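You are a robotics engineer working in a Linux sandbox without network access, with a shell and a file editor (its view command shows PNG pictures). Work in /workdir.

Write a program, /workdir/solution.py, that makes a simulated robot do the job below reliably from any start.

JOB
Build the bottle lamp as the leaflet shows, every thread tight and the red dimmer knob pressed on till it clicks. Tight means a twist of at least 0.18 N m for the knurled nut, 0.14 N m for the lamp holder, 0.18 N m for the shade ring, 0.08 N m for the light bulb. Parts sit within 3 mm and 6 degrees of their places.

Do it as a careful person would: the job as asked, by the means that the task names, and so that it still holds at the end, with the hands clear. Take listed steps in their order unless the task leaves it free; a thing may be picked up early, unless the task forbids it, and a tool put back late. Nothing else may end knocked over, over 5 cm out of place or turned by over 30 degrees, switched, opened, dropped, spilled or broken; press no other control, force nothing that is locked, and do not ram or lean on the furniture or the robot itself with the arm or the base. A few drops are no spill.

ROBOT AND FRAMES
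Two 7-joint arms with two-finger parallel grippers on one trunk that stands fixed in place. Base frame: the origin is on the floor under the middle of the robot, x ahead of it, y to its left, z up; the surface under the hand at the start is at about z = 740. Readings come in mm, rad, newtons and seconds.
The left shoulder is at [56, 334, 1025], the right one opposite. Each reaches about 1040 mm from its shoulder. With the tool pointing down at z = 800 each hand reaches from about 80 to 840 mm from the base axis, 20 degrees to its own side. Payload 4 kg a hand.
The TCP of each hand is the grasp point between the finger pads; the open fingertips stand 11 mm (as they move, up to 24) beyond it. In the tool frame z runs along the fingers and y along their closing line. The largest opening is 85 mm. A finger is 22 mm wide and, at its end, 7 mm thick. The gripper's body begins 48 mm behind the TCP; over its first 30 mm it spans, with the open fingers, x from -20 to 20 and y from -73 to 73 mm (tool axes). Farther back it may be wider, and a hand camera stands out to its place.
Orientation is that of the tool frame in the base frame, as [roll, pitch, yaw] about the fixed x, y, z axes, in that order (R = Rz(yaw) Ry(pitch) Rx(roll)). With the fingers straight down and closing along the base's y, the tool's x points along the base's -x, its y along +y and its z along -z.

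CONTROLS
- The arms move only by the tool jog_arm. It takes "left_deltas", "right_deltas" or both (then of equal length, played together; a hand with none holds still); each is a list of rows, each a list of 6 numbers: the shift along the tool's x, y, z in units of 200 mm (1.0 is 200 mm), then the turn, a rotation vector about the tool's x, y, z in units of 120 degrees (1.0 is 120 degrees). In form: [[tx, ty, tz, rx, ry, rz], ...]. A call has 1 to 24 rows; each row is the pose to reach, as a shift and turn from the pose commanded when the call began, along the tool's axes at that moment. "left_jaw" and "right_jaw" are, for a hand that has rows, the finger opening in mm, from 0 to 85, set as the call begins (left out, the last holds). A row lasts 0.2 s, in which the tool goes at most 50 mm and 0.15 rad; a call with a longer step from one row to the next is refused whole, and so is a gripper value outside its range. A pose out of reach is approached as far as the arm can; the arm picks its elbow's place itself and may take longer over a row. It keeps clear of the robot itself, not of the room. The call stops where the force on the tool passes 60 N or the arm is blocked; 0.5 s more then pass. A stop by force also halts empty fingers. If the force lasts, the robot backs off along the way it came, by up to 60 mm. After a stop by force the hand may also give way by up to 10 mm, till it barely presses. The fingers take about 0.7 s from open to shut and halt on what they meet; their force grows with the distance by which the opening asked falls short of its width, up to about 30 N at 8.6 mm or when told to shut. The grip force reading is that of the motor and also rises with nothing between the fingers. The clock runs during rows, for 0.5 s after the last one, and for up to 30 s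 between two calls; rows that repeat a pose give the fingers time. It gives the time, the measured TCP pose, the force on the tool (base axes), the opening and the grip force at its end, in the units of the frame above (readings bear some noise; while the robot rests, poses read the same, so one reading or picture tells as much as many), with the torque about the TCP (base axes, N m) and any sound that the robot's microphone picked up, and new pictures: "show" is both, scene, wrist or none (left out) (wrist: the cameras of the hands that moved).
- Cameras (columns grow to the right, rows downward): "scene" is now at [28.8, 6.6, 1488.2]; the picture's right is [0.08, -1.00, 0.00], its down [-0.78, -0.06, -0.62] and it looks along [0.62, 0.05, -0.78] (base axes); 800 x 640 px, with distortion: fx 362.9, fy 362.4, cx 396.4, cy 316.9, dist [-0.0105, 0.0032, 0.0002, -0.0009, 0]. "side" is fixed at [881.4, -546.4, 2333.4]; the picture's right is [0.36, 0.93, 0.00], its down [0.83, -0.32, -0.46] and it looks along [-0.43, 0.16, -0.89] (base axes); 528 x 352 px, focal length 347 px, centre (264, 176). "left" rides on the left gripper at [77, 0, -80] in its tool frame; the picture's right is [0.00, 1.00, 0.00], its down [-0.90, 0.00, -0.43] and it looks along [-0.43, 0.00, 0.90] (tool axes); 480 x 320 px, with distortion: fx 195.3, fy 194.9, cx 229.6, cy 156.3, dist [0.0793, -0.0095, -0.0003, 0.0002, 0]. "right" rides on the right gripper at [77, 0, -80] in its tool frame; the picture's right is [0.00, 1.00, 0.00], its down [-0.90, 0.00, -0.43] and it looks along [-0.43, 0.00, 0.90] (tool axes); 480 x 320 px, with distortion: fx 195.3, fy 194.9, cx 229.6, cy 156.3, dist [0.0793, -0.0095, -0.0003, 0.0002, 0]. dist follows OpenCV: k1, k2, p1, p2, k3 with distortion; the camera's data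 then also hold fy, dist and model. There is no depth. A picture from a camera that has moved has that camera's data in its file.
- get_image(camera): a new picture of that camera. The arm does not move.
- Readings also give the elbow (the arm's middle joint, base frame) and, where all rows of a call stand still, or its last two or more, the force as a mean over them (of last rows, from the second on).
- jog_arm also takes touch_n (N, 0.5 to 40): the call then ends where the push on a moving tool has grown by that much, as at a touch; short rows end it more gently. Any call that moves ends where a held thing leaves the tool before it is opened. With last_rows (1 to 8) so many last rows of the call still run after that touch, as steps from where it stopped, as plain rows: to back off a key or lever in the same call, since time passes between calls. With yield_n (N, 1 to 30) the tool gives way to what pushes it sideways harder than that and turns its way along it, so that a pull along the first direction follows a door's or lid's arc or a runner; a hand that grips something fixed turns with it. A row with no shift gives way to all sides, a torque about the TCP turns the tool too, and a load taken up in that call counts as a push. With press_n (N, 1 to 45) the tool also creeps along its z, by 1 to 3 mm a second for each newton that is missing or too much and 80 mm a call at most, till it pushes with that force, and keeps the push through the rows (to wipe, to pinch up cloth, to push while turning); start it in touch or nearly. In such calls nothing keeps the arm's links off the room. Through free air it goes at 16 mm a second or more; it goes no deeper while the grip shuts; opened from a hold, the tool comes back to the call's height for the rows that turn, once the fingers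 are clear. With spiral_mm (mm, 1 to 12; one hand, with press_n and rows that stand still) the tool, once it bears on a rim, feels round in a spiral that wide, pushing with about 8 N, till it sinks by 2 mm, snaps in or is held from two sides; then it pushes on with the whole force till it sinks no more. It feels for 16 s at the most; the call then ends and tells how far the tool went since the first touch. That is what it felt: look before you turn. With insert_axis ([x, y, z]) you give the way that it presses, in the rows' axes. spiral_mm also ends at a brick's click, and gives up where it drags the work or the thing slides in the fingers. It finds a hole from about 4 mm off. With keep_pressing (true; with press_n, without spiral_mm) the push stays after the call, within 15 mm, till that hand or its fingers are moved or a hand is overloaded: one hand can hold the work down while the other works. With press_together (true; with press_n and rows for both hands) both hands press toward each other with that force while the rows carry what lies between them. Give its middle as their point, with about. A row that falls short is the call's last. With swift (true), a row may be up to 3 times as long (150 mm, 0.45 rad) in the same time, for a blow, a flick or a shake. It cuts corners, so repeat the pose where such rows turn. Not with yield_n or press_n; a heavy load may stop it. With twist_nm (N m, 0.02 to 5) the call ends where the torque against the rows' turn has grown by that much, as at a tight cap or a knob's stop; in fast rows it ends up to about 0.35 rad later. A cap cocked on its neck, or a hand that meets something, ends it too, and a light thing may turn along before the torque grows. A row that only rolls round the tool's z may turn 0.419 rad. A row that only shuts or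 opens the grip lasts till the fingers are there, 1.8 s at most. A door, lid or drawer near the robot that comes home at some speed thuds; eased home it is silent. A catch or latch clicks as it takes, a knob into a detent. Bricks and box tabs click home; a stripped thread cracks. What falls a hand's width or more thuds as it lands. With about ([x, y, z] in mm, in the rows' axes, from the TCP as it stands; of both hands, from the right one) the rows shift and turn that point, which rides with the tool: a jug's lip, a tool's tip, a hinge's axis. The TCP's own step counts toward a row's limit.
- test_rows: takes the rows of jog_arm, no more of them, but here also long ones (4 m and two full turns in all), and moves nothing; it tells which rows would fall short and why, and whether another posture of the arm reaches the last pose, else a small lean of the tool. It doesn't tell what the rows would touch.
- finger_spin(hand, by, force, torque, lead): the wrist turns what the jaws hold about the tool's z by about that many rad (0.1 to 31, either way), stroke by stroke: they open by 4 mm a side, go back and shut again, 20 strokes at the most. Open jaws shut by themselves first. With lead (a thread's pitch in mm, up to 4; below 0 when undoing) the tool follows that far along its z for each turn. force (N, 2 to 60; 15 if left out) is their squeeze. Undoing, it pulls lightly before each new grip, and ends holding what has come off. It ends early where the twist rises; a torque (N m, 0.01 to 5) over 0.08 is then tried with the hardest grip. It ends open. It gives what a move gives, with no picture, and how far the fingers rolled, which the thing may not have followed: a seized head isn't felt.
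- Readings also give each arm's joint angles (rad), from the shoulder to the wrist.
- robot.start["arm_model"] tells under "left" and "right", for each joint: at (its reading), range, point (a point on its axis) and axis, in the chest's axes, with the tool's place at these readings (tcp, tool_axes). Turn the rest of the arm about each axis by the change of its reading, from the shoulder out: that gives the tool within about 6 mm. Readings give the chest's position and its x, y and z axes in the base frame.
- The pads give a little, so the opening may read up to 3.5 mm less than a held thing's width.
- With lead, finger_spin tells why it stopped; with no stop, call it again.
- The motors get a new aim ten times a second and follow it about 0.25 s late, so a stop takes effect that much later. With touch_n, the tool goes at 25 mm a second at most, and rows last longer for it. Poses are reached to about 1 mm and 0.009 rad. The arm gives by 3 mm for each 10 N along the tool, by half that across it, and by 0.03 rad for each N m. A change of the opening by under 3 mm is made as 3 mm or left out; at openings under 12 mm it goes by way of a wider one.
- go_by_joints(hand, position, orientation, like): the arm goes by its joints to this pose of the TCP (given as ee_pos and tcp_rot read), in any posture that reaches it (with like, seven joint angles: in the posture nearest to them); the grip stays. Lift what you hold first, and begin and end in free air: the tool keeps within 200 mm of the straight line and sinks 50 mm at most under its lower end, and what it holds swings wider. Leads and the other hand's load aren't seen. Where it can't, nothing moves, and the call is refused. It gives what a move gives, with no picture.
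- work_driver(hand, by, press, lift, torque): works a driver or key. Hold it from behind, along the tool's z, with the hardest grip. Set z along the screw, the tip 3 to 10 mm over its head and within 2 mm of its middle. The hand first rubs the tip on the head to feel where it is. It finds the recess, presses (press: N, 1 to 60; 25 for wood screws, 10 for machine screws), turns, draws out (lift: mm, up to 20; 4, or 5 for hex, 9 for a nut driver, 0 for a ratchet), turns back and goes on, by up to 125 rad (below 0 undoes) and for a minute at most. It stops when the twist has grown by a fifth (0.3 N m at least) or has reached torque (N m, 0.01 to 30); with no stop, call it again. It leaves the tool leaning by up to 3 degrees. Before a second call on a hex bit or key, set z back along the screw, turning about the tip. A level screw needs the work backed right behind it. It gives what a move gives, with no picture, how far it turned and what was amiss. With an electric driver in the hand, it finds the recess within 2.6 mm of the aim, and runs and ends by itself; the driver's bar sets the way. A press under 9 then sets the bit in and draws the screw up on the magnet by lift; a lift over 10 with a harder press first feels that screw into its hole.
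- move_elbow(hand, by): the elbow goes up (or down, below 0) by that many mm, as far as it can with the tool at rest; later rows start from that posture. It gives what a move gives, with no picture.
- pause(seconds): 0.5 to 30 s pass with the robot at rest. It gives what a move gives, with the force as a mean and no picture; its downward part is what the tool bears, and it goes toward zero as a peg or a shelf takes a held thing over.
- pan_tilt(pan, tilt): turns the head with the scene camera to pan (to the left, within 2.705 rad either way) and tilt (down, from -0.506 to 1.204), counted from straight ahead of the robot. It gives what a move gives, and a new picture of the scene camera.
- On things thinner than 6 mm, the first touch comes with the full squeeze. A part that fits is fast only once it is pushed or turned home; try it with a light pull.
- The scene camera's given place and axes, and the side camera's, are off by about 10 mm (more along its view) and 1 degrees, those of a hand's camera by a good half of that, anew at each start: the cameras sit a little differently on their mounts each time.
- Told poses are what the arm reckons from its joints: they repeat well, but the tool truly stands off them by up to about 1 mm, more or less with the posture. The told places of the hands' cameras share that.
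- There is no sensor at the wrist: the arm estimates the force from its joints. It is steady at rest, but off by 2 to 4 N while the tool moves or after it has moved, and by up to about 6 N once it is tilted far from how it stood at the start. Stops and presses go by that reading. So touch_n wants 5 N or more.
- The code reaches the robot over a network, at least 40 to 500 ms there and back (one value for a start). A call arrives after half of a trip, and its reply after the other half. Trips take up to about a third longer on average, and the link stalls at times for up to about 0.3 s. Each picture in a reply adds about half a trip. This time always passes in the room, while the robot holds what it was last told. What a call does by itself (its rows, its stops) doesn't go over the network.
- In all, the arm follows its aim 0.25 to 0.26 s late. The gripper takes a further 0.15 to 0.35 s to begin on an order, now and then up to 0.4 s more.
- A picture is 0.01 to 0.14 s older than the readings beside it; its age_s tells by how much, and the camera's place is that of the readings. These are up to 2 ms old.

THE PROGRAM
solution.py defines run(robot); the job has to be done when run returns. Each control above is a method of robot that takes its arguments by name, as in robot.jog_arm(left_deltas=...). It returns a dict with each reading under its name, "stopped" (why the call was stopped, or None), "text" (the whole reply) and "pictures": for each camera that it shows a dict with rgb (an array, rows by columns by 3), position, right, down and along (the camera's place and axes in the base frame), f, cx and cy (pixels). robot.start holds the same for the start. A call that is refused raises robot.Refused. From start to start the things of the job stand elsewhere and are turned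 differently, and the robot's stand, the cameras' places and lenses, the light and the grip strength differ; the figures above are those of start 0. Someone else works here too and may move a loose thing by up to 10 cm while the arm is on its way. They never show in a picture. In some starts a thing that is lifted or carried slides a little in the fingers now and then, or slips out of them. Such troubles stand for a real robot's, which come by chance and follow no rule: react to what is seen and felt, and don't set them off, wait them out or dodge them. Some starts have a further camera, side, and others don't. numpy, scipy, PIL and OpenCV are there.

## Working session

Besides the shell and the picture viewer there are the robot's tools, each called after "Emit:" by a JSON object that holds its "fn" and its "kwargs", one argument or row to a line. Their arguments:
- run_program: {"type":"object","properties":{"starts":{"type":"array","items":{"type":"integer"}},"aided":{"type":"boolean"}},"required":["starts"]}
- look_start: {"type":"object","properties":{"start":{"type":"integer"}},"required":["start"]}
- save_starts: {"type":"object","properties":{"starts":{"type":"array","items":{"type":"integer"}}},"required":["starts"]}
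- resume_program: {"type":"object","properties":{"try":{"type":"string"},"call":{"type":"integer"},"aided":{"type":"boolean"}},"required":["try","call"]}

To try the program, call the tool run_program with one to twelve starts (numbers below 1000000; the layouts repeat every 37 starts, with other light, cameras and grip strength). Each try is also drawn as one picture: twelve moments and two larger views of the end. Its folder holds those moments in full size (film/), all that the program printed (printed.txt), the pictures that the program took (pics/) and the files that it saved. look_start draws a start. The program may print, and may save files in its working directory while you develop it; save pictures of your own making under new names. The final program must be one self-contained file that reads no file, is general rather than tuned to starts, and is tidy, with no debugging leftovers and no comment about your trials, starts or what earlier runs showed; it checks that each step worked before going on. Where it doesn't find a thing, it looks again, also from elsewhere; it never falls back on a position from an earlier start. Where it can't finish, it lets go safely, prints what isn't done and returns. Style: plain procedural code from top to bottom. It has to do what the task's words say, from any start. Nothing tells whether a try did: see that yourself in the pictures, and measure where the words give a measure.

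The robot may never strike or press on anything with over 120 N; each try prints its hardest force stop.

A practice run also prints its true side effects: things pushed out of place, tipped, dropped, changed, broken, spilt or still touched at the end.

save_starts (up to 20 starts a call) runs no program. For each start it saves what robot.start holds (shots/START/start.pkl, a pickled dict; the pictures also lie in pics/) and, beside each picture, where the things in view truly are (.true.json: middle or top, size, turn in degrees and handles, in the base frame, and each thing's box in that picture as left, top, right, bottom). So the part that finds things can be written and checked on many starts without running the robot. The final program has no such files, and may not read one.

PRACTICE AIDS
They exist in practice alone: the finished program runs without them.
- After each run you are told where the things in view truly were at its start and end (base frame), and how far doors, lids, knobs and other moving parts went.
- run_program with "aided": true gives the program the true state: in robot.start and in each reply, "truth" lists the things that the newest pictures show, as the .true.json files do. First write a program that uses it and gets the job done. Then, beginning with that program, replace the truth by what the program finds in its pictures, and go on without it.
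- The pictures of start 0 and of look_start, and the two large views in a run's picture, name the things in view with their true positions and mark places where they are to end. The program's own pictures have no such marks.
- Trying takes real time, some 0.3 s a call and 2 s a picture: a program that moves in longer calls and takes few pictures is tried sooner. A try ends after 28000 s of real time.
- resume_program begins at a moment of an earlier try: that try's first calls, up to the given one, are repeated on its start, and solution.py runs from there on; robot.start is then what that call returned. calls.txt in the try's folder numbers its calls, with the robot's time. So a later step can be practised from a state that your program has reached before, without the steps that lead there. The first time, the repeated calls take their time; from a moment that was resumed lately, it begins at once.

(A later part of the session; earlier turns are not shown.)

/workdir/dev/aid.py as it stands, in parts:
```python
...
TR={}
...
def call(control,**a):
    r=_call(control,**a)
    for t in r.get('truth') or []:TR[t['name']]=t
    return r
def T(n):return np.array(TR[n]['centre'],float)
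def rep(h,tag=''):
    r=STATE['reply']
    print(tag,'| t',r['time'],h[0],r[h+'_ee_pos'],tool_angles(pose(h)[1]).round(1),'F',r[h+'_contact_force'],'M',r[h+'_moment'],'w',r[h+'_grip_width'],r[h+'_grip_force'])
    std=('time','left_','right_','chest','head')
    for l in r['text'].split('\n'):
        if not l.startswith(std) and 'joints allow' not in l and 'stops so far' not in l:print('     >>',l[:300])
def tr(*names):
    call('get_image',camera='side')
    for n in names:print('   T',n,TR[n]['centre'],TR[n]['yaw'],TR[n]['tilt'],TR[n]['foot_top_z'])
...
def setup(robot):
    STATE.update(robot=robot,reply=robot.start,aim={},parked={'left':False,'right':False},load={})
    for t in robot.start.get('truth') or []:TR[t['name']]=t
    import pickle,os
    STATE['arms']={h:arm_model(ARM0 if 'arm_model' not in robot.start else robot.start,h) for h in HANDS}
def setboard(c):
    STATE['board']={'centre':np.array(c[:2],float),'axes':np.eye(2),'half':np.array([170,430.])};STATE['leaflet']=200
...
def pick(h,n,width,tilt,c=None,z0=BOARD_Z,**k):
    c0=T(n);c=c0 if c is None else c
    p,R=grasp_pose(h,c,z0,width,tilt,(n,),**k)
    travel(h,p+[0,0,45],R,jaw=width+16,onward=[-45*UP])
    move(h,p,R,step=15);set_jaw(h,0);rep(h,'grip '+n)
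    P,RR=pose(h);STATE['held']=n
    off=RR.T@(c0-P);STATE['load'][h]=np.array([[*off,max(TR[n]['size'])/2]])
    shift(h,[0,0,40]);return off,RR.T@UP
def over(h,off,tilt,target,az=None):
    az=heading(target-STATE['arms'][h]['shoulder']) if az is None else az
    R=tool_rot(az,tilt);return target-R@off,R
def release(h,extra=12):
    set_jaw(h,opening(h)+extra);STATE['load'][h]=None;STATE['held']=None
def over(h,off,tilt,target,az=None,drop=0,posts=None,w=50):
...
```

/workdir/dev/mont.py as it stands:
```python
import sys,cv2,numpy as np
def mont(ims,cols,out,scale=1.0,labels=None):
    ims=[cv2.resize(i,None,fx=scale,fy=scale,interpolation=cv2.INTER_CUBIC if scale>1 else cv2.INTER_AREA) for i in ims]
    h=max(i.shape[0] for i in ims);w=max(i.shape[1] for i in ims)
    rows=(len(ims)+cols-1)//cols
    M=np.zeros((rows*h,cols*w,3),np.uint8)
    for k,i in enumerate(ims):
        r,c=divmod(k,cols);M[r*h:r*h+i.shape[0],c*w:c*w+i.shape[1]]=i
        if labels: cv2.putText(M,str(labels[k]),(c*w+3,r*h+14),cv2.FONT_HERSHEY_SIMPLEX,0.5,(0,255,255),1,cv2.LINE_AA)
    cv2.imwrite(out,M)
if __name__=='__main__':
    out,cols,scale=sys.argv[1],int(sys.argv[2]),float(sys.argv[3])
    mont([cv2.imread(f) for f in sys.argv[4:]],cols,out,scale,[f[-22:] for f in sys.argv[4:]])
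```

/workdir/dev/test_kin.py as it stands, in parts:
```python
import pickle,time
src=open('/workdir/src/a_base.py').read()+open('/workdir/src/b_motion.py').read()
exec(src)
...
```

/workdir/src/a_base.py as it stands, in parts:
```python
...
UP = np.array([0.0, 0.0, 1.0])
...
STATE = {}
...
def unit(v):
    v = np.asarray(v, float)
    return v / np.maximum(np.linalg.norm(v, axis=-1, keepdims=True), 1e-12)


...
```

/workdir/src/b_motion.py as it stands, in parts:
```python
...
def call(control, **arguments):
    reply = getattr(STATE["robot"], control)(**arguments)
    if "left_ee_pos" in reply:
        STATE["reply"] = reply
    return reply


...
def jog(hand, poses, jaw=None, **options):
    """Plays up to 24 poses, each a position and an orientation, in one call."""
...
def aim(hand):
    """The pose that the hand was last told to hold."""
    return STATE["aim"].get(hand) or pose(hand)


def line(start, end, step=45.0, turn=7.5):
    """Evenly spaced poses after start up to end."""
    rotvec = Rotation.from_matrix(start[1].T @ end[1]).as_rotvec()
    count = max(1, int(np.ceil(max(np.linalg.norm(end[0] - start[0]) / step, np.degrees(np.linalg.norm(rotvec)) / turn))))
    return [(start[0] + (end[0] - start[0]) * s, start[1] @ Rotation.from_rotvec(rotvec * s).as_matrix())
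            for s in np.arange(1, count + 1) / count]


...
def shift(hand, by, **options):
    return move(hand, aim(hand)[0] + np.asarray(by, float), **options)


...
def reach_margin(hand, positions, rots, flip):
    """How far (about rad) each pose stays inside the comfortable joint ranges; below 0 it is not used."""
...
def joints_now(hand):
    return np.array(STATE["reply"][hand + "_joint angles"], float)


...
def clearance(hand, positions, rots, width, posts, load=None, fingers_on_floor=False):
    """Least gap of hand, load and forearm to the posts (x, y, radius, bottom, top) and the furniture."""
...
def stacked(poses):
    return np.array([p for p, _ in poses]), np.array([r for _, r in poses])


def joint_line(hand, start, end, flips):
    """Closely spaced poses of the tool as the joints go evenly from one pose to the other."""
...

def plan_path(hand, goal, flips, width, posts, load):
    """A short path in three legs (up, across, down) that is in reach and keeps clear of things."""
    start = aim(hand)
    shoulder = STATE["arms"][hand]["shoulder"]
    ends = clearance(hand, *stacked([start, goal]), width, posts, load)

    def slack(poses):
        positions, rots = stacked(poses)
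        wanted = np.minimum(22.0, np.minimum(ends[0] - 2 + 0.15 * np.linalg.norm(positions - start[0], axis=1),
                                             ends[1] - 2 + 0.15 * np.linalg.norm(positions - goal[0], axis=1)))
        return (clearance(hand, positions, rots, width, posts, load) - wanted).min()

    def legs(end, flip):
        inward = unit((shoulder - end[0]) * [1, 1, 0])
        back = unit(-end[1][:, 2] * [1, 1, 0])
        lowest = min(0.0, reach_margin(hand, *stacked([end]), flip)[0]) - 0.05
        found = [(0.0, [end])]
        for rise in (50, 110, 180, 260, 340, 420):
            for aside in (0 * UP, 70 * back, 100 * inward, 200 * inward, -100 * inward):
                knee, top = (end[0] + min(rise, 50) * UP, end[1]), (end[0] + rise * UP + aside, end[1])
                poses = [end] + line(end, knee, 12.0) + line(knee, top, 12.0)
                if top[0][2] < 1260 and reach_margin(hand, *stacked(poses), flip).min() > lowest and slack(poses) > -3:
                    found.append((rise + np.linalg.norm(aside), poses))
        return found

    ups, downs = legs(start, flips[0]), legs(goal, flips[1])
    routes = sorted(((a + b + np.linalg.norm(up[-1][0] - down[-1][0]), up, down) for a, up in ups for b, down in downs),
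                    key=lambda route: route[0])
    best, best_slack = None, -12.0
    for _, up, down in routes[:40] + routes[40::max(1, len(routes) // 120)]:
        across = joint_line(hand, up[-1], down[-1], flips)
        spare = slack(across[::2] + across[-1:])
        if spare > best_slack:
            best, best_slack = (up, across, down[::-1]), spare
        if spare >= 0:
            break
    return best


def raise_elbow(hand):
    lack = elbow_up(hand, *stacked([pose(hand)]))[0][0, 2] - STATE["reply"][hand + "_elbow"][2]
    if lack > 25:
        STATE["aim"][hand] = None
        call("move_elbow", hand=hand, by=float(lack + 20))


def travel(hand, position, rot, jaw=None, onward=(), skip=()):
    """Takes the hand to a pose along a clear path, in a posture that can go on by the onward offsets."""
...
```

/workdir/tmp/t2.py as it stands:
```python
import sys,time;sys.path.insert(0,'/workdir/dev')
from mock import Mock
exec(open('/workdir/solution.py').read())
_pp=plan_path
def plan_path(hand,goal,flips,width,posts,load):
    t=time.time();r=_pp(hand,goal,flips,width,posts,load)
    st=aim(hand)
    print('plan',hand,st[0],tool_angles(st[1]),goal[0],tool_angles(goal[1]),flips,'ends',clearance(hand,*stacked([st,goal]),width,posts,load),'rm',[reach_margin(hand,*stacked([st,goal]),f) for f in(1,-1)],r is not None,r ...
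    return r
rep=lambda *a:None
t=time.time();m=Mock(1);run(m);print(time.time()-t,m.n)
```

```bash
cd /workdir && python - <<'EOF'
s=open('src/b_motion.py').read()
a=s.index('def plan_path(');b=s.index('def raise_elbow(')
new='''def plan_path(hand, goal, flips, width, posts, load):
    """A short path in three legs (up, across, down) that is in reach and keeps clear of things."""
    start = aim(hand)
    shoulder = STATE["arms"][hand]["shoulder"]
    ends = clearance(hand, *stacked([start, goal]), width, posts, load)

    def risk(poses):
        positions, rots = stacked(poses)
        gaps = clearance(hand, positions, rots, width, posts, load)
        usual = np.minimum(ends[0] - 2 + 0.15 * np.linalg.norm(positions - start[0], axis=1),
                           ends[1] - 2 + 0.15 * np.linalg.norm(positions - goal[0], axis=1))
        if (gaps < np.minimum(usual - 2, 5.0)).any():
            return np.inf
        return 25.0 * max(0.0, (np.minimum(usual, 24.0) - gaps).max())

    def legs(end, flip):
        inward = unit((shoulder - end[0]) * [1, 1, 0])
        back = unit(-end[1][:, 2] * [1, 1, 0])
        lowest = min(0.0, reach_margin(hand, *stacked([end]), flip)[0]) - 0.05
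        found = [(0.0, [end])]
        for rise in (50, 110, 180, 260, 340, 420):
            for aside in (0 * UP, 70 * back, 100 * inward, 200 * inward, -100 * inward):
                knee, top = (end[0] + min(rise, 50) * UP, end[1]), (end[0] + rise * UP + aside, end[1])
                poses = [end] + line(end, knee, 12.0) + line(knee, top, 12.0)
                if top[0][2] < 1260 and reach_margin(hand, *stacked(poses), flip).min() > lowest:
                    found.append((rise + np.linalg.norm(aside) + risk(poses), poses))
        return [leg for leg in found if np.isfinite(leg[0])]

    ups, downs = legs(start, flips[0]), legs(goal, flips[1])
    routes = sorted(((a + b + np.linalg.norm(up[-1][0] - down[-1][0]), up, down) for a, up in ups for b, down in downs),
                    key=lambda route: route[0])
    best, best_cost = None, np.inf
    for cost, up, down in routes[:40] + routes[40::max(1, len(routes) // 120)]:
        if cost >= best_cost:
            break
        across = joint_line(hand, up[-1], down[-1], flips)
        cost += risk(across[::2] + across[-1:])
        if cost < best_cost:
            best, best_cost = (up, across, down[::-1]), cost
    return best


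'''
open('src/b_motion.py','w').write(s[:a]+new+s[b:])
EOF
cat src/a_base.py src/b_motion.py dev/arm0.py dev/aid.py dev/exp1.py > solution.py && python tmp/t2.py 2>&1 | grep -v '   T' | cut -c1-220 | tail -40
```

```text
plan left [ 370.  500. 1030.] [-0. -0.  0.] [462.    96.34 970.15] [-90.  55.   0.] (1, 1) ends [219.52  57.74] rm [array([0.65, 0.37]), array([-0.64,  0.47])] True 0.05
plan left [512.   126.34 965.15] [-90.  55.   0.] [ 370.  500. 1030.] [-0. -0.  0.] (1, 1) ends [ 64.11 207.67] rm [array([0.43, 0.65]), array([ 0.42, -0.64])] True 0.05
plan right [ 370. -500. 1030.] [-0. -0.  0.] [659.02  17.77 820.67] [10. 25.  0.] (1, 1) ends [219.52  53.15] rm [array([0.65, 0.39]), array([-0.64, -0.29])] True 0.06
off [-1.46  0.   19.91]
plan right [659.02  17.77 815.67] [10. 25.  0.] [454.43  93.42 828.67] [-20.  25.   0.] (1, 1) ends [37.5  16.79] rm [array([0.38, 0.71]), array([-0.28, -0.06])] True 0.08
plan right [454.43  93.42 828.67] [-20.  25.  -0.] [ 370. -500. 1030.] [-0. -0.  0.] (1, 1) ends [ 14.98 207.94] rm [array([0.71, 0.65]), array([-0.06, -0.64])] True 0.09
plan left [ 370.  500. 1030.] [-0. -0.  0.] [467.88 319.71 813.63] [50. 56.  0.] (1, -1) ends [215.94  37.86] rm [array([ 0.65, -0.38]), array([-0.64,  0.14])] True 0.06
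plan left [467.88 319.71 808.63] [50. 56.  0.] [ 462.     48.52 1010.13] [-90.  56.   0.] (-1, -1) ends [ 16.  -11.5] rm [array([-0.38,  0.51]), array([0.14, 0.51])] True 0.06
[ 0.71  0.52  0.    2.26 -1.81 -1.02  0.43]
plan left [462.    85.83 793.29] [-90.  56.   0.] [618.54 230.   909.93] [30. 30.  0.] (-1, 1) ends [-4.72 17.68] rm [array([-0.15,  0.5 ]), array([0.42, 0.07])] True 0.09
plan left [618.54 230.   904.93] [30. 30.  0.] [ 458.94   41.57 1105.93] [-40.  30.   0.] (1, 1) ends [40. 12.] rm [array([0.49, 0.68]), array([ 0.08, -0.57])] True 0.06
[ 0.53  0.41  0.    1.79  0.66  0.79 -1.49]
plan left [441.7   56.03 902.9 ] [-40.  30.   0.] [489.02 426.94 819.31] [-50.  30.   0.] (1, 1) ends [23.77 36.58] rm [array([-0.03,  0.39]), array([-0.17,  0.31])] True 0.09
plan left [489.02 426.94 814.31] [-50.  30.   0.] [ 459.35   46.28 1015.31] [-70.  30.   0.] (1, 1) ends [28.5  0.5] rm [array([0.39, 0.58]), array([ 0.33, -0.09])] True 0.07
[ 0.53  0.41  0.    1.79  0.66  0.79 -1.49]
plan left [451.65  67.43 812.28] [-70.  30.   0.] [445.88 209.9  819.68] [50. 30.  0.] (1, 1) ends [-13.5   37.12] rm [array([0.25, 0.32]), array([0.25, 0.29])] False 0.12
Traceback (most recent call last):
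  File "/workdir/tmp/t2.py", line 11, in <module>
    t=time.time();m=Mock(1);run(m);print(time.time()-t,m.n)
                            ~~~^^^
  File "<string>", line 508, in run
  File "<string>", line 459, in pick
  File "<string>", line 370, in travel
StepFailed: no clear way for the left hand
```

Emit:
{"fn": "run_program", "kwargs": {
  "starts": [1],
  "aided": true
}}

```text
start 1: the program crashed; ended at 86 s after 39 calls; force stops 0; side effects: none; picture: runs/012_start1/film.png
truly, at the start (base frame, mm): lamp foot middle [462.0, 39.0, 863.0], turned -179.0 degrees; brass foot cup middle [474.0, 327.0, 755.0], turned -74.0 degrees; drilled bottle middle [622.0, 232.0, 809.0], turned -90.0 degrees; twine collar middle [494.0, 421.0, 756.0], turned 6.0 degrees; brass neck cap middle [451.0, 216.0, 755.0], turned -95.0 degrees; yellow wooden bead middle [437.0, 455.0, 760.0], turned -30.0 degrees; white spacer middle [409.0, 394.0, 754.0], turned 62.0 degrees; green wooden bead middle [614.0, 463.0, 758.0], turned 99.0 degrees; shade carrier middle [412.0, -298.0, 755.0], turned 108.0 degrees; lamp shade middle [608.0, -343.0, 807.0], turned 93.0 degrees; knurled nut middle [597.0, 308.0, 754.0], turned 21.0 degrees; lamp holder middle [543.0, -184.0, 768.0], turned -85.0 degrees; shade ring middle [641.0, -122.0, 755.0], turned -62.0 degrees; light bulb middle [587.0, -36.0, 765.0], turned 53.0 degrees; dimmer knob middle [666.0, 19.0, 757.0], turned -167.0 degrees; lamp project board middle [522.0, 72.0, 752.0], turned -90.0 degrees
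truly, at the end (base frame, mm): lamp foot middle [514.0, 69.0, 863.0], turned -179.0 degrees; brass foot cup middle [507.0, 319.0, 755.0], turned -82.0 degrees; drilled bottle middle [622.0, 232.0, 809.0], turned -90.0 degrees; twine collar middle [494.0, 421.0, 756.0], turned 6.0 degrees; brass neck cap middle [451.0, 216.0, 755.0], turned -95.0 degrees; yellow wooden bead middle [437.0, 455.0, 760.0], turned -30.0 degrees; white spacer middle [409.0, 394.0, 754.0], turned 62.0 degrees; green wooden bead middle [614.0, 463.0, 758.0], turned 99.0 degrees; shade carrier middle [412.0, -298.0, 755.0], turned 108.0 degrees; lamp shade middle [608.0, -343.0, 807.0], turned 93.0 degrees; knurled nut middle [597.0, 308.0, 754.0], turned 21.0 degrees; lamp holder middle [540.0, -184.0, 768.0], turned -114.0 degrees; shade ring middle [641.0, -122.0, 755.0], turned -62.0 degrees; light bulb middle [589.0, -38.0, 765.0], turned 29.0 degrees; dimmer knob middle [513.0, 121.0, 785.0], turned 162.0 degrees; lamp project board middle [522.0, 72.0, 752.0], turned -90.0 degrees
10.7] M [-0.2, -0.09, 0.19] w 9.9 44.0
     >> stopped in row 4 (left hand): the force on the tool changed by as much as was asked; the commanded pose now lies on the row's line, as far along as the tool got
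   T lamp foot [514.0, 69.0, 863.0] -179.0 0 [749.0, 978.0]
grip dimmer knob | t 41.3 r [659.4, 17.3, 775.7] [10.1 25.  -0. ] F [-1.2, 0.0, 0.0] M [0.12, -0.12, -0.11] w 20.9 44.3
off [-1.74 -0.53 19.82]
over shaft | t 45.7 r [506.4, 122.4, 828.7] [-20.   25.1   0.1] F [1.0, -0.8, -1.5] M [0.0, 0.04, -0.02] w 20.9 43.6
touch | t 48.0 r [506.3, 122.4, 805.8] [-20.  25.  -0.] F [1.1, -0.1, 0.7] M [-0.12, 0.16, -0.07] w 20.9 44.0
     >> stopped in row 6 (right hand): the force on the tool changed by as much as was asked; the commanded pose now lies on the row's line, as far along as the tool got
   T dimmer knob [513.0, 121.0, 786.0] 163.0 0 [779.0, 794.0]
spiral | t 56.2 r [506.1, 122.0, 804.0] [-20.7  26.1   1.6] F [1.6, 0.6, -0.1] M [0.04, 0.14, -0.23] w 20.9 43.6
     >> the right tool went since the first touch: [-0.7, -1.0, -1.2]
     >> heard: snap
     >> stopped in row 3 (right hand): it sank and bears again, or is held from two sides; the commanded pose is now the measured one
   T dimmer knob [513.0, 121.0, 785.0] 162.0 1 [777.0, 793.0]
press | t 58.8 r [506.4, 122.3, 803.2] [-21.   26.5   1.4] F [-9.9, -8.4, 35.5] M [-0.61, 0.39, -0.27] w 20.9 43.1
   T dimmer knob [513.0, 121.0, 785.0] 162.0 0 [777.0, 793.0]
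   T dimmer knob [513.0, 121.0, 785.0] 162.0 0 [777.0, 793.0]
   T lamp foot [514.0, 69.0, 863.0] -179.0 0 [749.0, 978.0]
grip brass foot cup | t 82.7 l [468.0, 320.3, 768.9] [50.1 56.2  0. ] F [-2.4, 0.4, -0.8] M [0.02, -0.41, -0.4] w 59.2 43.5
Traceback (most recent call last):
  File "solution.py", line 510, in run
    p,R=over(h,off,tilt,np.array([f[0],f[1],978+hh/2+12]),drop=210 if tilt>50 else 100,posts=[]);travel(h,p,R,onward=[-(210 if tilt>50 else 100)*UP]);print(joints_now(h));call('get_image',camera=h)
                                                                                                 ~~~~~~^^^^^^^^^^^^^^^^^^^^^^^^^^^^^^^^^^^^^^^^^^^^^^
  File "solution.py", line 381, in travel
    raise StepFailed("the %s hand was stopped on its way" % hand)
<run_path>.StepFailed: the left hand was stopped on its way
```

```bash
cd /workdir && cat runs/012_start1/calls.txt | cut -c1-200 | tail -14; ls runs/012_start1 runs/012_start1/film
```

```text
26 58.8 s jog_arm
27 59.0 s get_image
28 61.2 s jog_arm
29 62.1 s jog_arm
30 62.3 s get_image
31 62.7 s get_image
32 69.1 s jog_arm
33 70.7 s jog_arm
34 78.1 s go_by_joints
35 79.4 s jog_arm
36 80.7 s jog_arm
37 82.7 s jog_arm
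38 83.6 s jog_arm
39 85.6 s jog_arm
runs/012_start1:
calls.txt
film
film.png
pics
printed.txt
solution.py

runs/012_start1/film:
00_0s.png
01_7s.png
02_14s.png
03_26s.png
04_34s.png
05_40s.png
06_46s.png
07_56s.png
08_61s.png
09_78s.png
10_84s.png
11_86s.png
```

View /workdir/runs/012_start1/film.png

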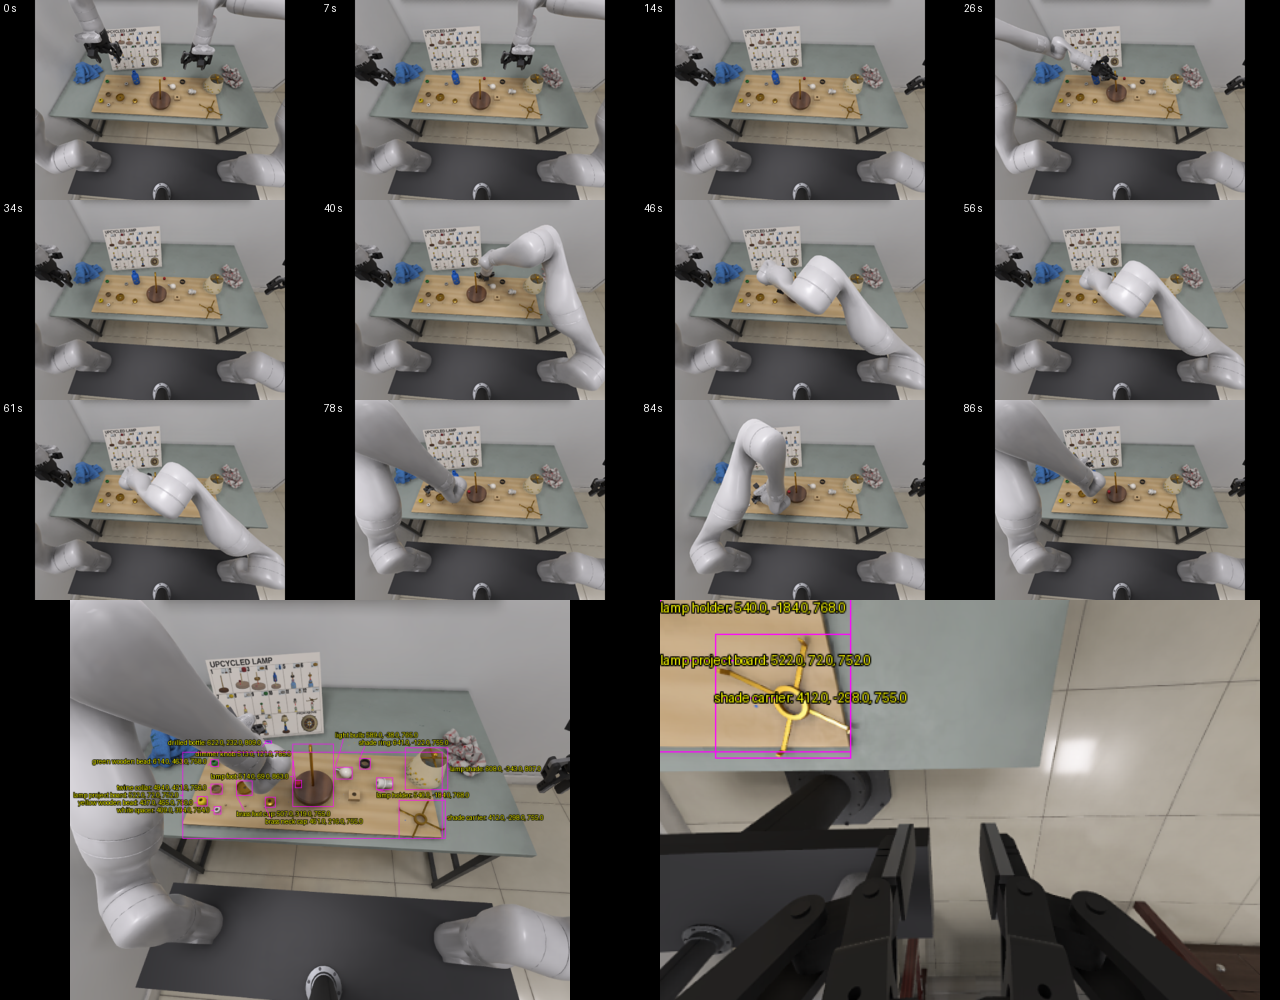

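```bash
cd /workdir && python - <<'EOF'
s=open('dev/aid.py').read()
s=s.replace("""    for t in r.get('truth') or []:TR[t['name']]=t
    return r
""","""    for t in r.get('truth') or []:TR[t['name']]=t
    if r.get('stopped') and 'as much as was asked' not in r['stopped']:print('   STOP',control,r['stopped'][:200])
    return r
""",1)
open('dev/aid.py','w').write(s)
EOF
cat > dev/exp2.py <<'EOF'
def run(robot):
    setup(robot);tr('brass foot cup');setboard([522,72]);STATE['parked']['right']=True
    h='left';n='brass foot cup'
    call('get_image',camera=h)
    for k in range(3):
        shift(h,[0,0,13]);rep(h);tr(n);call('get_image',camera=h)
    for k in range(3):
        shift(h,[0,0,60]);rep(h);tr(n);call('get_image',camera=h)
EOF
cat > mk.sh <<'EOF'
#!/bin/bash
cat src/a_base.py src/b_motion.py dev/arm0.py dev/aid.py "$@" > solution.py
EOF
chmod +x mk.sh; ./mk.sh dev/exp2.py
```

```text
(no output)
```

Emit:
{"fn": "resume_program", "kwargs": {
  "try": "012_start1",
  "call": 37,
  "aided": true
}}

```text
start 1: the program ran to its end; ended at 94 s after 20 calls; force stops 0; side effects: none; picture: runs/013_start1/film.png
truly, at the start (base frame, mm): lamp foot middle [462.0, 39.0, 863.0], turned -179.0 degrees; brass foot cup middle [474.0, 327.0, 755.0], turned -74.0 degrees; drilled bottle middle [622.0, 232.0, 809.0], turned -90.0 degrees; twine collar middle [494.0, 421.0, 756.0], turned 6.0 degrees; brass neck cap middle [451.0, 216.0, 755.0], turned -95.0 degrees; yellow wooden bead middle [437.0, 455.0, 760.0], turned -30.0 degrees; white spacer middle [409.0, 394.0, 754.0], turned 62.0 degrees; green wooden bead middle [614.0, 463.0, 758.0], turned 99.0 degrees; shade carrier middle [412.0, -298.0, 755.0], turned 108.0 degrees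; lamp shade middle [608.0, -343.0, 807.0], turned 93.0 degrees; knurled nut middle [597.0, 308.0, 754.0], turned 21.0 degrees; lamp holder middle [543.0, -184.0, 768.0], turned -85.0 degrees; shade ring middle [641.0, -122.0, 755.0], turned -62.0 degrees; light bulb middle [587.0, -36.0, 765.0], turned 53.0 degrees; dimmer knob middle [666.0, 19.0, 757.0], turned -167.0 degrees; lamp project board middle [522.0, 72.0, 752.0], turned -90.0 degrees
truly, at the end (base frame, mm): lamp foot middle [514.0, 69.0, 863.0], turned -179.0 degrees; brass foot cup middle [473.0, 328.0, 755.0], turned -76.0 degrees; drilled bottle middle [622.0, 232.0, 809.0], turned -90.0 degrees; twine collar middle [494.0, 421.0, 756.0], turned 6.0 degrees; brass neck cap middle [451.0, 216.0, 755.0], turned -95.0 degrees; yellow wooden bead middle [437.0, 455.0, 760.0], turned -30.0 degrees; white spacer middle [409.0, 394.0, 754.0], turned 62.0 degrees; green wooden bead middle [614.0, 463.0, 758.0], turned 99.0 degrees; shade carrier middle [412.0, -298.0, 755.0], turned 108.0 degrees; lamp shade middle [608.0, -343.0, 807.0], turned 93.0 degrees; knurled nut middle [597.0, 308.0, 754.0], turned 21.0 degrees; lamp holder middle [540.0, -184.0, 768.0], turned -114.0 degrees; shade ring middle [641.0, -122.0, 755.0], turned -62.0 degrees; light bulb middle [589.0, -38.0, 765.0], turned 29.0 degrees; dimmer knob middle [513.0, 121.0, 785.0], turned 162.0 degrees; lamp project board middle [522.0, 72.0, 752.0], turned -90.0 degrees
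   T brass foot cup [474.0, 327.0, 756.0] -74.0 0 [749.0, 762.0]
 | t 84.3 l [468.0, 320.8, 782.2] [50.1 56.1 -0.1] F [-2.2, 0.6, -2.9] M [0.07, -0.52, -0.37] w 59.2 43.4
   T brass foot cup [474.0, 328.0, 769.0] -74.0 0 [762.0, 775.0]
 | t 86.0 l [467.6, 321.3, 794.8] [50.  56.2  0.1] F [-2.1, 0.8, -1.5] M [0.04, -0.34, -0.35] w 59.2 42.8
   T brass foot cup [474.0, 328.0, 781.0] -74.0 0 [775.0, 788.0]
 | t 87.6 l [467.4, 320.7, 807.4] [50.1 56.2  0. ] F [-0.9, 1.8, -1.0] M [-0.16, -0.17, -0.36] w 59.2 43.0
   T brass foot cup [473.0, 328.0, 794.0] -74.0 0 [788.0, 801.0]
 | t 89.3 l [467.4, 320.8, 868.3] [50.1 56.1 -0. ] F [-0.3, 1.3, -1.8] M [-0.06, -0.2, -0.29] w 59.2 43.1
   T brass foot cup [473.0, 328.0, 855.0] -74.0 0 [848.0, 861.0]
   STOP jog_arm stopped in row 2 (left hand): the held thing left the tool; the commanded pose is now the measured one
 | t 91.3 l [468.1, 321.0, 927.6] [50.1 55.9  0.1] F [-0.9, 0.5, -1.4] M [0.14, -0.26, -0.26] w 45.2 1.9
     >> heard: thud
     >> stopped in row 2 (left hand): the held thing left the tool; the commanded pose is now the measured one
   T brass foot cup [473.0, 328.0, 755.0] -76.0 0 [749.0, 762.0]
 | t 93.2 l [467.6, 321.4, 987.8] [50.  55.9  0.2] F [-0.7, 0.8, -3.0] M [0.14, -0.44, -0.26] w 0.0 35.7
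   T brass foot cup [473.0, 328.0, 755.0] -76.0 0 [749.0, 762.0]
```

```bash
cd /workdir && ls runs/013_start1/pics | grep png | tr '\n' ' '; python dev/mont.py tmp/a.png 3 1 $(ls runs/013_start1/pics/*left.png | tail -7 | head -6)
```

```text
050_side.png 051_left.png 054_side.png 055_left.png 057_side.png 058_left.png 060_side.png 061_left.png 064_side.png 065_left.png 067_side.png 068_left.png 070_side.png 071_left.png 
```

View /workdir/tmp/a.png

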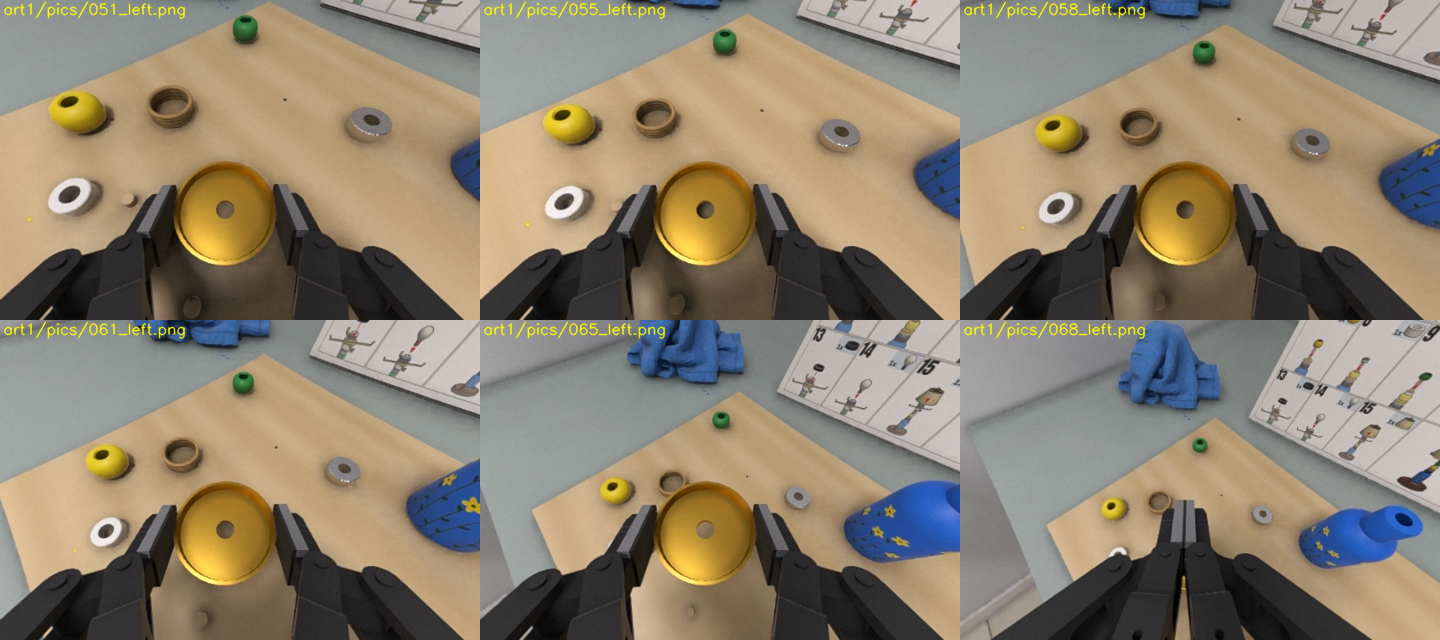

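```bash
cd /workdir && tail -3 runs/013_start1/calls.txt && cat > dev/exp3.py <<'EOF'
def run(robot):
    setup(robot);tr('brass foot cup');setboard([522,72]);STATE['parked']['right']=True
    h='left'
    for n,w,tilt,zc in(('brass foot cup',60,56,None),('drilled bottle',26,30,858),('twine collar',37,30,None),('brass neck cap',33,30,None),('yellow wooden bead',32,30,None),('white spacer',22,30,None),('green wooden bead',27,30,None),('knurled nut',27,0,None)):
      for attempt in range(3):
       try:
        tr(n);c=T(n);hh=TR[n]['size'][2]
        if zc:c[2]=zc
        off,ax=pick(h,n,w,tilt,c)
        f=T('lamp foot')
        p,R=over(h,off,tilt,np.array([f[0],f[1],978+hh/2+12]),drop=210 if tilt>50 else 100,posts=[]);travel(h,p,R,onward=[-(210 if tilt>50 else 100)*UP]);print(joints_now(h));call('get_image',camera=h);tr(n)
        shift(h,[0,0,-22],step=5,touch_n=6);rep(h,n+' enter')
        if n=='knurled nut':break
        if STATE['reply']['stopped']:
            jog(h,[aim(h)]*3,press_n=8,spiral_mm=4,insert_axis=(R.T@-UP).tolist());rep(h,'spiral')
        shift(h,[0,0,-220 if tilt>50 else -120],step=10,touch_n=7);rep(h,n+' down');call('get_image',camera=h);tr(n)
        release(h);shift(h,-R[:,2]*45);tr(n,'lamp foot')
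        break
       except StepFailed as e:
        print('FAILED',e);STATE['load'][h]=None;STATE['held']=None
    tr(n)
    call('finger_spin',hand=h,by=3.0,lead=1.0);rep(h,'spin');tr(n)
    call('finger_spin',hand=h,by=6.0,lead=1.0);rep(h,'spin');tr(n)
EOF
./mk.sh dev/exp3.py
```

```text
55 93.2 s jog_arm
56 93.4 s get_image
57 93.7 s get_image
```

Emit:
{"fn": "resume_program", "kwargs": {
  "try": "013_start1",
  "call": 55,
  "aided": true
}}

```text
start 1: the program ran to its end; ended at 351 s after 133 calls; force stops 0; side effects: none; picture: runs/014_start1/film.png
truly, at the start (base frame, mm): lamp foot middle [462.0, 39.0, 863.0], turned -179.0 degrees; brass foot cup middle [474.0, 327.0, 755.0], turned -74.0 degrees; drilled bottle middle [622.0, 232.0, 809.0], turned -90.0 degrees; twine collar middle [494.0, 421.0, 756.0], turned 6.0 degrees; brass neck cap middle [451.0, 216.0, 755.0], turned -95.0 degrees; yellow wooden bead middle [437.0, 455.0, 760.0], turned -30.0 degrees; white spacer middle [409.0, 394.0, 754.0], turned 62.0 degrees; green wooden bead middle [614.0, 463.0, 758.0], turned 99.0 degrees; shade carrier middle [412.0, -298.0, 755.0], turned 108.0 degrees; lamp shade middle [608.0, -343.0, 807.0], turned 93.0 degrees; knurled nut middle [597.0, 308.0, 754.0], turned 21.0 degrees; lamp holder middle [543.0, -184.0, 768.0], turned -85.0 degrees; shade ring middle [641.0, -122.0, 755.0], turned -62.0 degrees; light bulb middle [587.0, -36.0, 765.0], turned 53.0 degrees; dimmer knob middle [666.0, 19.0, 757.0], turned -167.0 degrees; lamp project board middle [522.0, 72.0, 752.0], turned -90.0 degrees
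truly, at the end (base frame, mm): lamp foot middle [513.0, 69.0, 863.0], turned -179.0 degrees; brass foot cup middle [472.0, 327.0, 755.0], turned -80.0 degrees; drilled bottle middle [513.0, 69.0, 837.0], turned -150.0 degrees; twine collar middle [513.0, 69.0, 876.0], turned 60.0 degrees; brass neck cap middle [513.0, 69.0, 895.0], turned -148.0 degrees; yellow wooden bead middle [513.0, 70.0, 913.0], turned 22.0 degrees; white spacer middle [513.0, 69.0, 929.0], turned 122.0 degrees; green wooden bead middle [513.0, 70.0, 943.0], turned 38.0 degrees; shade carrier middle [412.0, -298.0, 755.0], turned 108.0 degrees; lamp shade middle [608.0, -343.0, 807.0], turned 93.0 degrees; knurled nut middle [513.0, 69.0, 970.0], turned -161.0 degrees; lamp holder middle [540.0, -184.0, 768.0], turned -114.0 degrees; shade ring middle [641.0, -122.0, 755.0], turned -62.0 degrees; light bulb middle [589.0, -38.0, 765.0], turned 29.0 degrees; dimmer knob middle [513.0, 121.0, 785.0], turned 162.0 degrees; lamp project board middle [522.0, 72.0, 752.0], turned -90.0 degrees
-1.27]
   T white spacer [513.0, 69.0, 994.0] 122.0 0 [989.0, 999.0]
white spacer enter | t 271.9 l [505.0, 69.5, 993.6] [ 0.1 30.1 -0. ] F [0.3, 0.3, 0.7] M [0.03, 0.03, -0.02] w 22.0 43.3
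white spacer down | t 274.8 l [505.6, 68.3, 950.3] [ 0.1 30.1 -0. ] F [-0.3, 0.4, 1.0] M [-0.09, -0.14, 0.02] w 22.0 43.7
     >> stopped in row 6 (left hand): the force on the tool changed by as much as was asked; the commanded pose now lies on the row's line, as far along as the tool got
   T white spacer [513.0, 69.0, 929.0] 121.0 0 [924.0, 934.0]
   T white spacer [513.0, 69.0, 929.0] 121.0 0 [924.0, 934.0]
   T lamp foot [513.0, 69.0, 863.0] -179.0 0 [749.0, 978.0]
   T green wooden bead [614.0, 463.0, 758.0] 99.0 0 [749.0, 767.0]
grip green wooden bead | t 284.8 l [610.6, 455.8, 775.2] [59.7 30.  -0. ] F [-1.9, 1.6, 2.3] M [-0.15, -0.22, -0.24] w 26.0 44.0
[ 0.3   0.32 -0.55  1.77  0.74  0.85 -1.23]
   T green wooden bead [513.0, 70.0, 999.0] 38.0 0 [990.0, 1008.0]
green wooden bead enter | t 291.5 l [504.8, 69.0, 993.4] [-0.1 29.6  0.2] F [0.0, -0.3, 0.7] M [0.0, -0.09, -0.11] w 26.0 43.8
green wooden bead down | t 294.1 l [505.3, 68.5, 960.1] [-0.2 30.  -0. ] F [-0.3, -0.2, 0.5] M [-0.04, -0.11, -0.11] w 25.6 44.0
     >> stopped in row 5 (left hand): the force on the tool changed by as much as was asked; the commanded pose now lies on the row's line, as far along as the tool got
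   T green wooden bead [513.0, 69.0, 943.0] 37.0 0 [934.0, 952.0]
   T green wooden bead [513.0, 69.0, 943.0] 37.0 0 [934.0, 952.0]
   T lamp foot [513.0, 69.0, 863.0] -179.0 0 [749.0, 978.0]
   T knurled nut [597.0, 308.0, 754.0] 21.0 0 [749.0, 760.0]
grip knurled nut | t 303.5 l [595.3, 308.8, 773.3] [ 0.2 -0.3  0.1] F [-1.0, 0.1, 0.4] M [0.03, -0.15, -0.06] w 26.7 43.7
[ 0.14  0.63 -0.71  1.22  0.4   1.43 -0.29]
   T knurled nut [513.0, 71.0, 996.0] -9.0 0 [990.0, 1001.0]
knurled nut enter | t 309.6 l [511.6, 70.1, 993.5] [-30.1   0.1  -0.2] F [1.3, -2.1, 1.1] M [0.1, -0.03, -0.01] w 26.7 43.9
   T knurled nut [513.0, 70.0, 975.0] -9.0 1 [969.0, 980.0]
spin | t 318.9 l [515.1, 68.6, 990.9] [158.1  -0.1   0.1] F [0.1, 1.1, -0.2] M [-0.07, 0.0, 0.04] w 40.5 0.0
     >> fingers rolled: 3.002
     >> strokes: 2
   T knurled nut [513.0, 69.0, 971.0] -178.0 0 [966.0, 977.0]
spin | t 351.0 l [513.2, 68.9, 989.8] [174.4  -0.2  -0.3] F [0.8, -0.1, 0.3] M [0.14, 0.17, 0.0] w 40.5 0.1
     >> fingers rolled: 6.004
     >> strokes: 3
   T knurled nut [513.0, 69.0, 970.0] -161.0 0 [964.0, 975.0]
```

```bash
cd /workdir && cut -c1-230 runs/014_start1/printed.txt | grep -v 'as much as was asked'
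```

```text
   T brass foot cup [474.0, 327.0, 974.0] -74.0 0 [968.0, 981.0]
   T brass foot cup [474.0, 327.0, 974.0] -74.0 0 [968.0, 981.0]
grip brass foot cup | t 102.3 l [470.6, 332.2, 978.0] [-59.9  55.9   0.1] F [-0.3, 2.3, 0.6] M [-0.48, -0.17, 0.07] w 0.0 35.3
[ 0.22  0.48  0.3   1.91  1.84 -1.17 -0.88]
   T brass foot cup [472.0, 327.0, 755.0] -80.0 0 [749.0, 762.0]
brass foot cup enter | t 107.9 l [512.5, 75.4, 998.1] [-80.3  56.   -0.1] F [0.7, -0.4, 0.8] M [-0.42, -0.11, 0.04] w 0.0 34.1
spiral | t 125.2 l [507.9, 75.0, 997.2] [-80.4  56.6   0.4] F [5.1, -4.2, 8.8] M [-0.45, -0.19, 0.06] w 0.0 35.8
     >> the left tool went since the first touch: [-4.5, -0.6, -1.1]
brass foot cup down | t 126.6 l [509.3, 74.2, 996.9] [-80.5  57.2   0.9] F [1.6, -0.2, 2.9] M [-0.36, -0.08, 0.03] w 0.0 35.8
   T brass foot cup [472.0, 327.0, 755.0] -80.0 0 [749.0, 762.0]
   T brass foot cup [472.0, 327.0, 755.0] -80.0 0 [749.0, 762.0]
   T lamp foot [513.0, 69.0, 863.0] -179.0 0 [749.0, 978.0]
   T drilled bottle [622.0, 232.0, 809.0] -90.0 0 [749.0, 869.0]
grip drilled bottle | t 142.6 l [618.6, 229.7, 866.9] [30.2 30.1  0. ] F [-1.1, 0.9, 3.6] M [-0.08, -0.01, -0.17] w 26.0 43.7
[ 0.14  0.16 -0.45  1.64  0.13  0.84 -0.11]
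   T drilled bottle [514.0, 68.0, 1050.0] -150.0 0 [990.0, 1110.0]
drilled bottle enter | t 148.8 l [510.0, 70.1, 1085.7] [-29.8  30.1   0. ] F [-0.8, -0.3, -0.4] M [0.01, -0.1, 0.09] w 26.0 43.9
drilled bottle down | t 154.3 l [509.7, 70.4, 966.1] [-29.7  30.1  -0. ] F [-0.4, 0.0, -0.3] M [-0.02, -0.06, 0.0] w 26.0 43.2
   T drilled bottle [513.0, 69.0, 908.0] -150.0 0 [848.0, 968.0]
   T drilled bottle [513.0, 69.0, 837.0] -150.0 0 [777.0, 897.0]
   T lamp foot [513.0, 69.0, 863.0] -179.0 0 [749.0, 978.0]
   T twine collar [494.0, 421.0, 756.0] 6.0 0 [749.0, 763.0]
grip twine collar | t 168.5 l [488.6, 426.9, 774.7] [-49.9  30.    0.1] F [-0.3, 1.3, 0.7] M [-0.35, -0.1, 0.06] w 37.2 43.4
[ 1.26  0.31  0.69  1.8   0.16  0.68 -0.74]
   T twine collar [514.0, 69.0, 997.0] 56.0 0 [990.0, 1004.0]
twine collar enter | t 178.0 l [506.2, 69.4, 993.2] [ 0.1 29.8 -0.1] F [-0.7, 1.8, 0.6] M [-0.27, -0.08, -0.12] w 37.2 43.6
twine collar down | t 183.0 l [506.6, 69.2, 895.2] [ 0.1 29.8 -0.1] F [-0.6, 0.4, 0.5] M [-0.15, -0.18, -0.02] w 37.2 43.4
   T twine collar [515.0, 70.0, 877.0] 56.0 1 [869.0, 884.0]
   T twine collar [514.0, 70.0, 876.0] 56.0 3 [868.0, 884.0]
   T lamp foot [513.0, 69.0, 863.0] -179.0 0 [749.0, 978.0]
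   T brass neck cap [451.0, 216.0, 755.0] -95.0 0 [749.0, 762.0]
grip brass neck cap | t 195.4 l [444.1, 209.7, 777.6] [49.9 29.7  0.3] F [-3.6, 1.0, 7.3] M [0.02, 0.05, -0.21] w 32.8 44.0
[ 0.73  0.26 -0.01  1.79  0.52  0.75 -1.06]
   T brass neck cap [516.0, 70.0, 996.0] -141.0 1 [990.0, 1003.0]
brass neck cap enter | t 201.2 l [504.1, 69.8, 998.1] [-0.  30.4 -0. ] F [-1.6, 1.4, 3.3] M [-0.11, -0.15, -0.07] w 32.8 43.8
brass neck cap down | t 202.4 l [504.1, 69.7, 997.9] [ 0.  30.4 -0.3] F [-0.9, 0.0, -0.1] M [-0.09, -0.15, 0.0] w 32.8 44.3
   T brass neck cap [516.0, 70.0, 976.0] -141.0 3 [968.0, 984.0]
   T brass neck cap [513.0, 69.0, 973.0] -134.0 45 [952.0, 993.0]
   T lamp foot [513.0, 69.0, 863.0] -179.0 0 [749.0, 978.0]
   T yellow wooden bead [437.0, 455.0, 760.0] -30.0 0 [749.0, 771.0]
grip yellow wooden bead | t 218.1 l [432.6, 461.7, 774.9] [-49.9  29.9   0.1] F [-0.4, 0.1, 0.2] M [-0.1, -0.17, 0.09] w 32.1 43.8
[ 1.28  0.31  0.73  1.81  0.15  0.66 -0.73]
   T yellow wooden bead [515.0, 71.0, 999.0] 20.0 0 [988.0, 1010.0]
yellow wooden bead enter | t 228.5 l [506.0, 70.1, 1009.7] [ 0.1 30.2 -0.1] F [-1.2, 0.3, -0.5] M [-0.12, -0.21, -0.07] w 32.1 44.2
spiral | t 244.6 l [505.1, 68.6, 930.2] [ 0.5 31.9 -0. ] F [-0.9, 1.2, 0.6] M [-0.18, -0.1, -0.09] w 31.6 43.4
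     >> the left tool went since the first touch: [-0.3, -0.7, -60.2]
yellow wooden bead down | t 245.8 l [505.0, 68.3, 926.7] [ 0.5 32.   0. ] F [-0.5, 0.9, 0.5] M [-0.24, -0.2, -0.11] w 31.6 43.7
   T yellow wooden bead [514.0, 69.0, 913.0] 22.0 0 [902.0, 924.0]
   T yellow wooden bead [514.0, 69.0, 913.0] 22.0 0 [902.0, 924.0]
   T lamp foot [513.0, 69.0, 863.0] -179.0 0 [749.0, 978.0]
   T white spacer [409.0, 394.0, 754.0] 62.0 0 [749.0, 759.0]
grip white spacer | t 262.5 l [405.1, 400.5, 775.3] [-60.1  30.2  -0.3] F [0.0, 0.8, 1.3] M [-0.03, 0.0, -0.04] w 22.0 43.8
[ 0.28  0.33 -0.59  1.77  0.77  0.86 -1.27]
   T white spacer [513.0, 69.0, 994.0] 122.0 0 [989.0, 999.0]
white spacer enter | t 271.9 l [505.0, 69.5, 993.6] [ 0.1 30.1 -0. ] F [0.3, 0.3, 0.7] M [0.03, 0.03, -0.02] w 22.0 43.3
white spacer down | t 274.8 l [505.6, 68.3, 950.3] [ 0.1 30.1 -0. ] F [-0.3, 0.4, 1.0] M [-0.09, -0.14, 0.02] w 22.0 43.7
   T white spacer [513.0, 69.0, 929.0] 121.0 0 [924.0, 934.0]
   T white spacer [513.0, 69.0, 929.0] 121.0 0 [924.0, 934.0]
   T lamp foot [513.0, 69.0, 863.0] -179.0 0 [749.0, 978.0]
   T green wooden bead [614.0, 463.0, 758.0] 99.0 0 [749.0, 767.0]
grip green wooden bead | t 284.8 l [610.6, 455.8, 775.2] [59.7 30.  -0. ] F [-1.9, 1.6, 2.3] M [-0.15, -0.22, -0.24] w 26.0 44.0
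[ 0.3   0.32 -0.55  1.77  0.74  0.85 -1.23]
   T green wooden bead [513.0, 70.0, 999.0] 38.0 0 [990.0, 1008.0]
green wooden bead enter | t 291.5 l [504.8, 69.0, 993.4] [-0.1 29.6  0.2] F [0.0, -0.3, 0.7] M [0.0, -0.09, -0.11] w 26.0 43.8
green wooden bead down | t 294.1 l [505.3, 68.5, 960.1] [-0.2 30.  -0. ] F [-0.3, -0.2, 0.5] M [-0.04, -0.11, -0.11] w 25.6 44.0
   T green wooden bead [513.0, 69.0, 943.0] 37.0 0 [934.0, 952.0]
   T green wooden bead [513.0, 69.0, 943.0] 37.0 0 [934.0, 952.0]
   T lamp foot [513.0, 69.0, 863.0] -179.0 0 [749.0, 978.0]
   T knurled nut [597.0, 308.0, 754.0] 21.0 0 [749.0, 760.0]
grip knurled nut | t 303.5 l [595.3, 308.8, 773.3] [ 0.2 -0.3  0.1] F [-1.0, 0.1, 0.4] M [0.03, -0.15, -0.06] w 26.7 43.7
[ 0.14  0.63 -0.71  1.22  0.4   1.43 -0.29]
   T knurled nut [513.0, 71.0, 996.0] -9.0 0 [990.0, 1001.0]
knurled nut enter | t 309.6 l [511.6, 70.1, 993.5] [-30.1   0.1  -0.2] F [1.3, -2.1, 1.1] M [0.1, -0.03, -0.01] w 26.7 43.9
   T knurled nut [513.0, 70.0, 975.0] -9.0 1 [969.0, 980.0]
spin | t 318.9 l [515.1, 68.6, 990.9] [158.1  -0.1   0.1] F [0.1, 1.1, -0.2] M [-0.07, 0.0, 0.04] w 40.5 0.0
     >> fingers rolled: 3.002
     >> strokes: 2
   T knurled nut [513.0, 69.0, 971.0] -178.0 0 [966.0, 977.0]
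spin | t 351.0 l [513.2, 68.9, 989.8] [174.4  -0.2  -0.3] F [0.8, -0.1, 0.3] M [0.14, 0.17, 0.0] w 40.5 0.1
     >> fingers rolled: 6.004
     >> strokes: 3
   T knurled nut [513.0, 69.0, 970.0] -161.0 0 [964.0, 975.0]
```

```bash
cd /workdir && ls -l --time-style=full-iso runs/014_start1 | cut -c30-; ls -l --time-style=full-iso runs/013_start1/printed.txt solution.py | cut -c30-; python dev/mont.py tmp/a.png 4 1 $(ls runs/014_start1/pics/*left.png | tail -13 | head -12)
```

```text
755 1970-01-01 00:00:00.000000000 +0000 calls.txt
096 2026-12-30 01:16:30.727398710 +0000 film
583 1970-01-01 00:00:00.000000000 +0000 film.png
096 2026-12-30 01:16:08.762911585 +0000 pics
885 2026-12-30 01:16:08.767397661 +0000 printed.txt
397 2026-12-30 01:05:10.820653176 +0000 solution.py
0 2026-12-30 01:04:03.643362995 +0000 runs/013_start1/printed.txt
7 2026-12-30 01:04:45.591359002 +0000 solution.py
```

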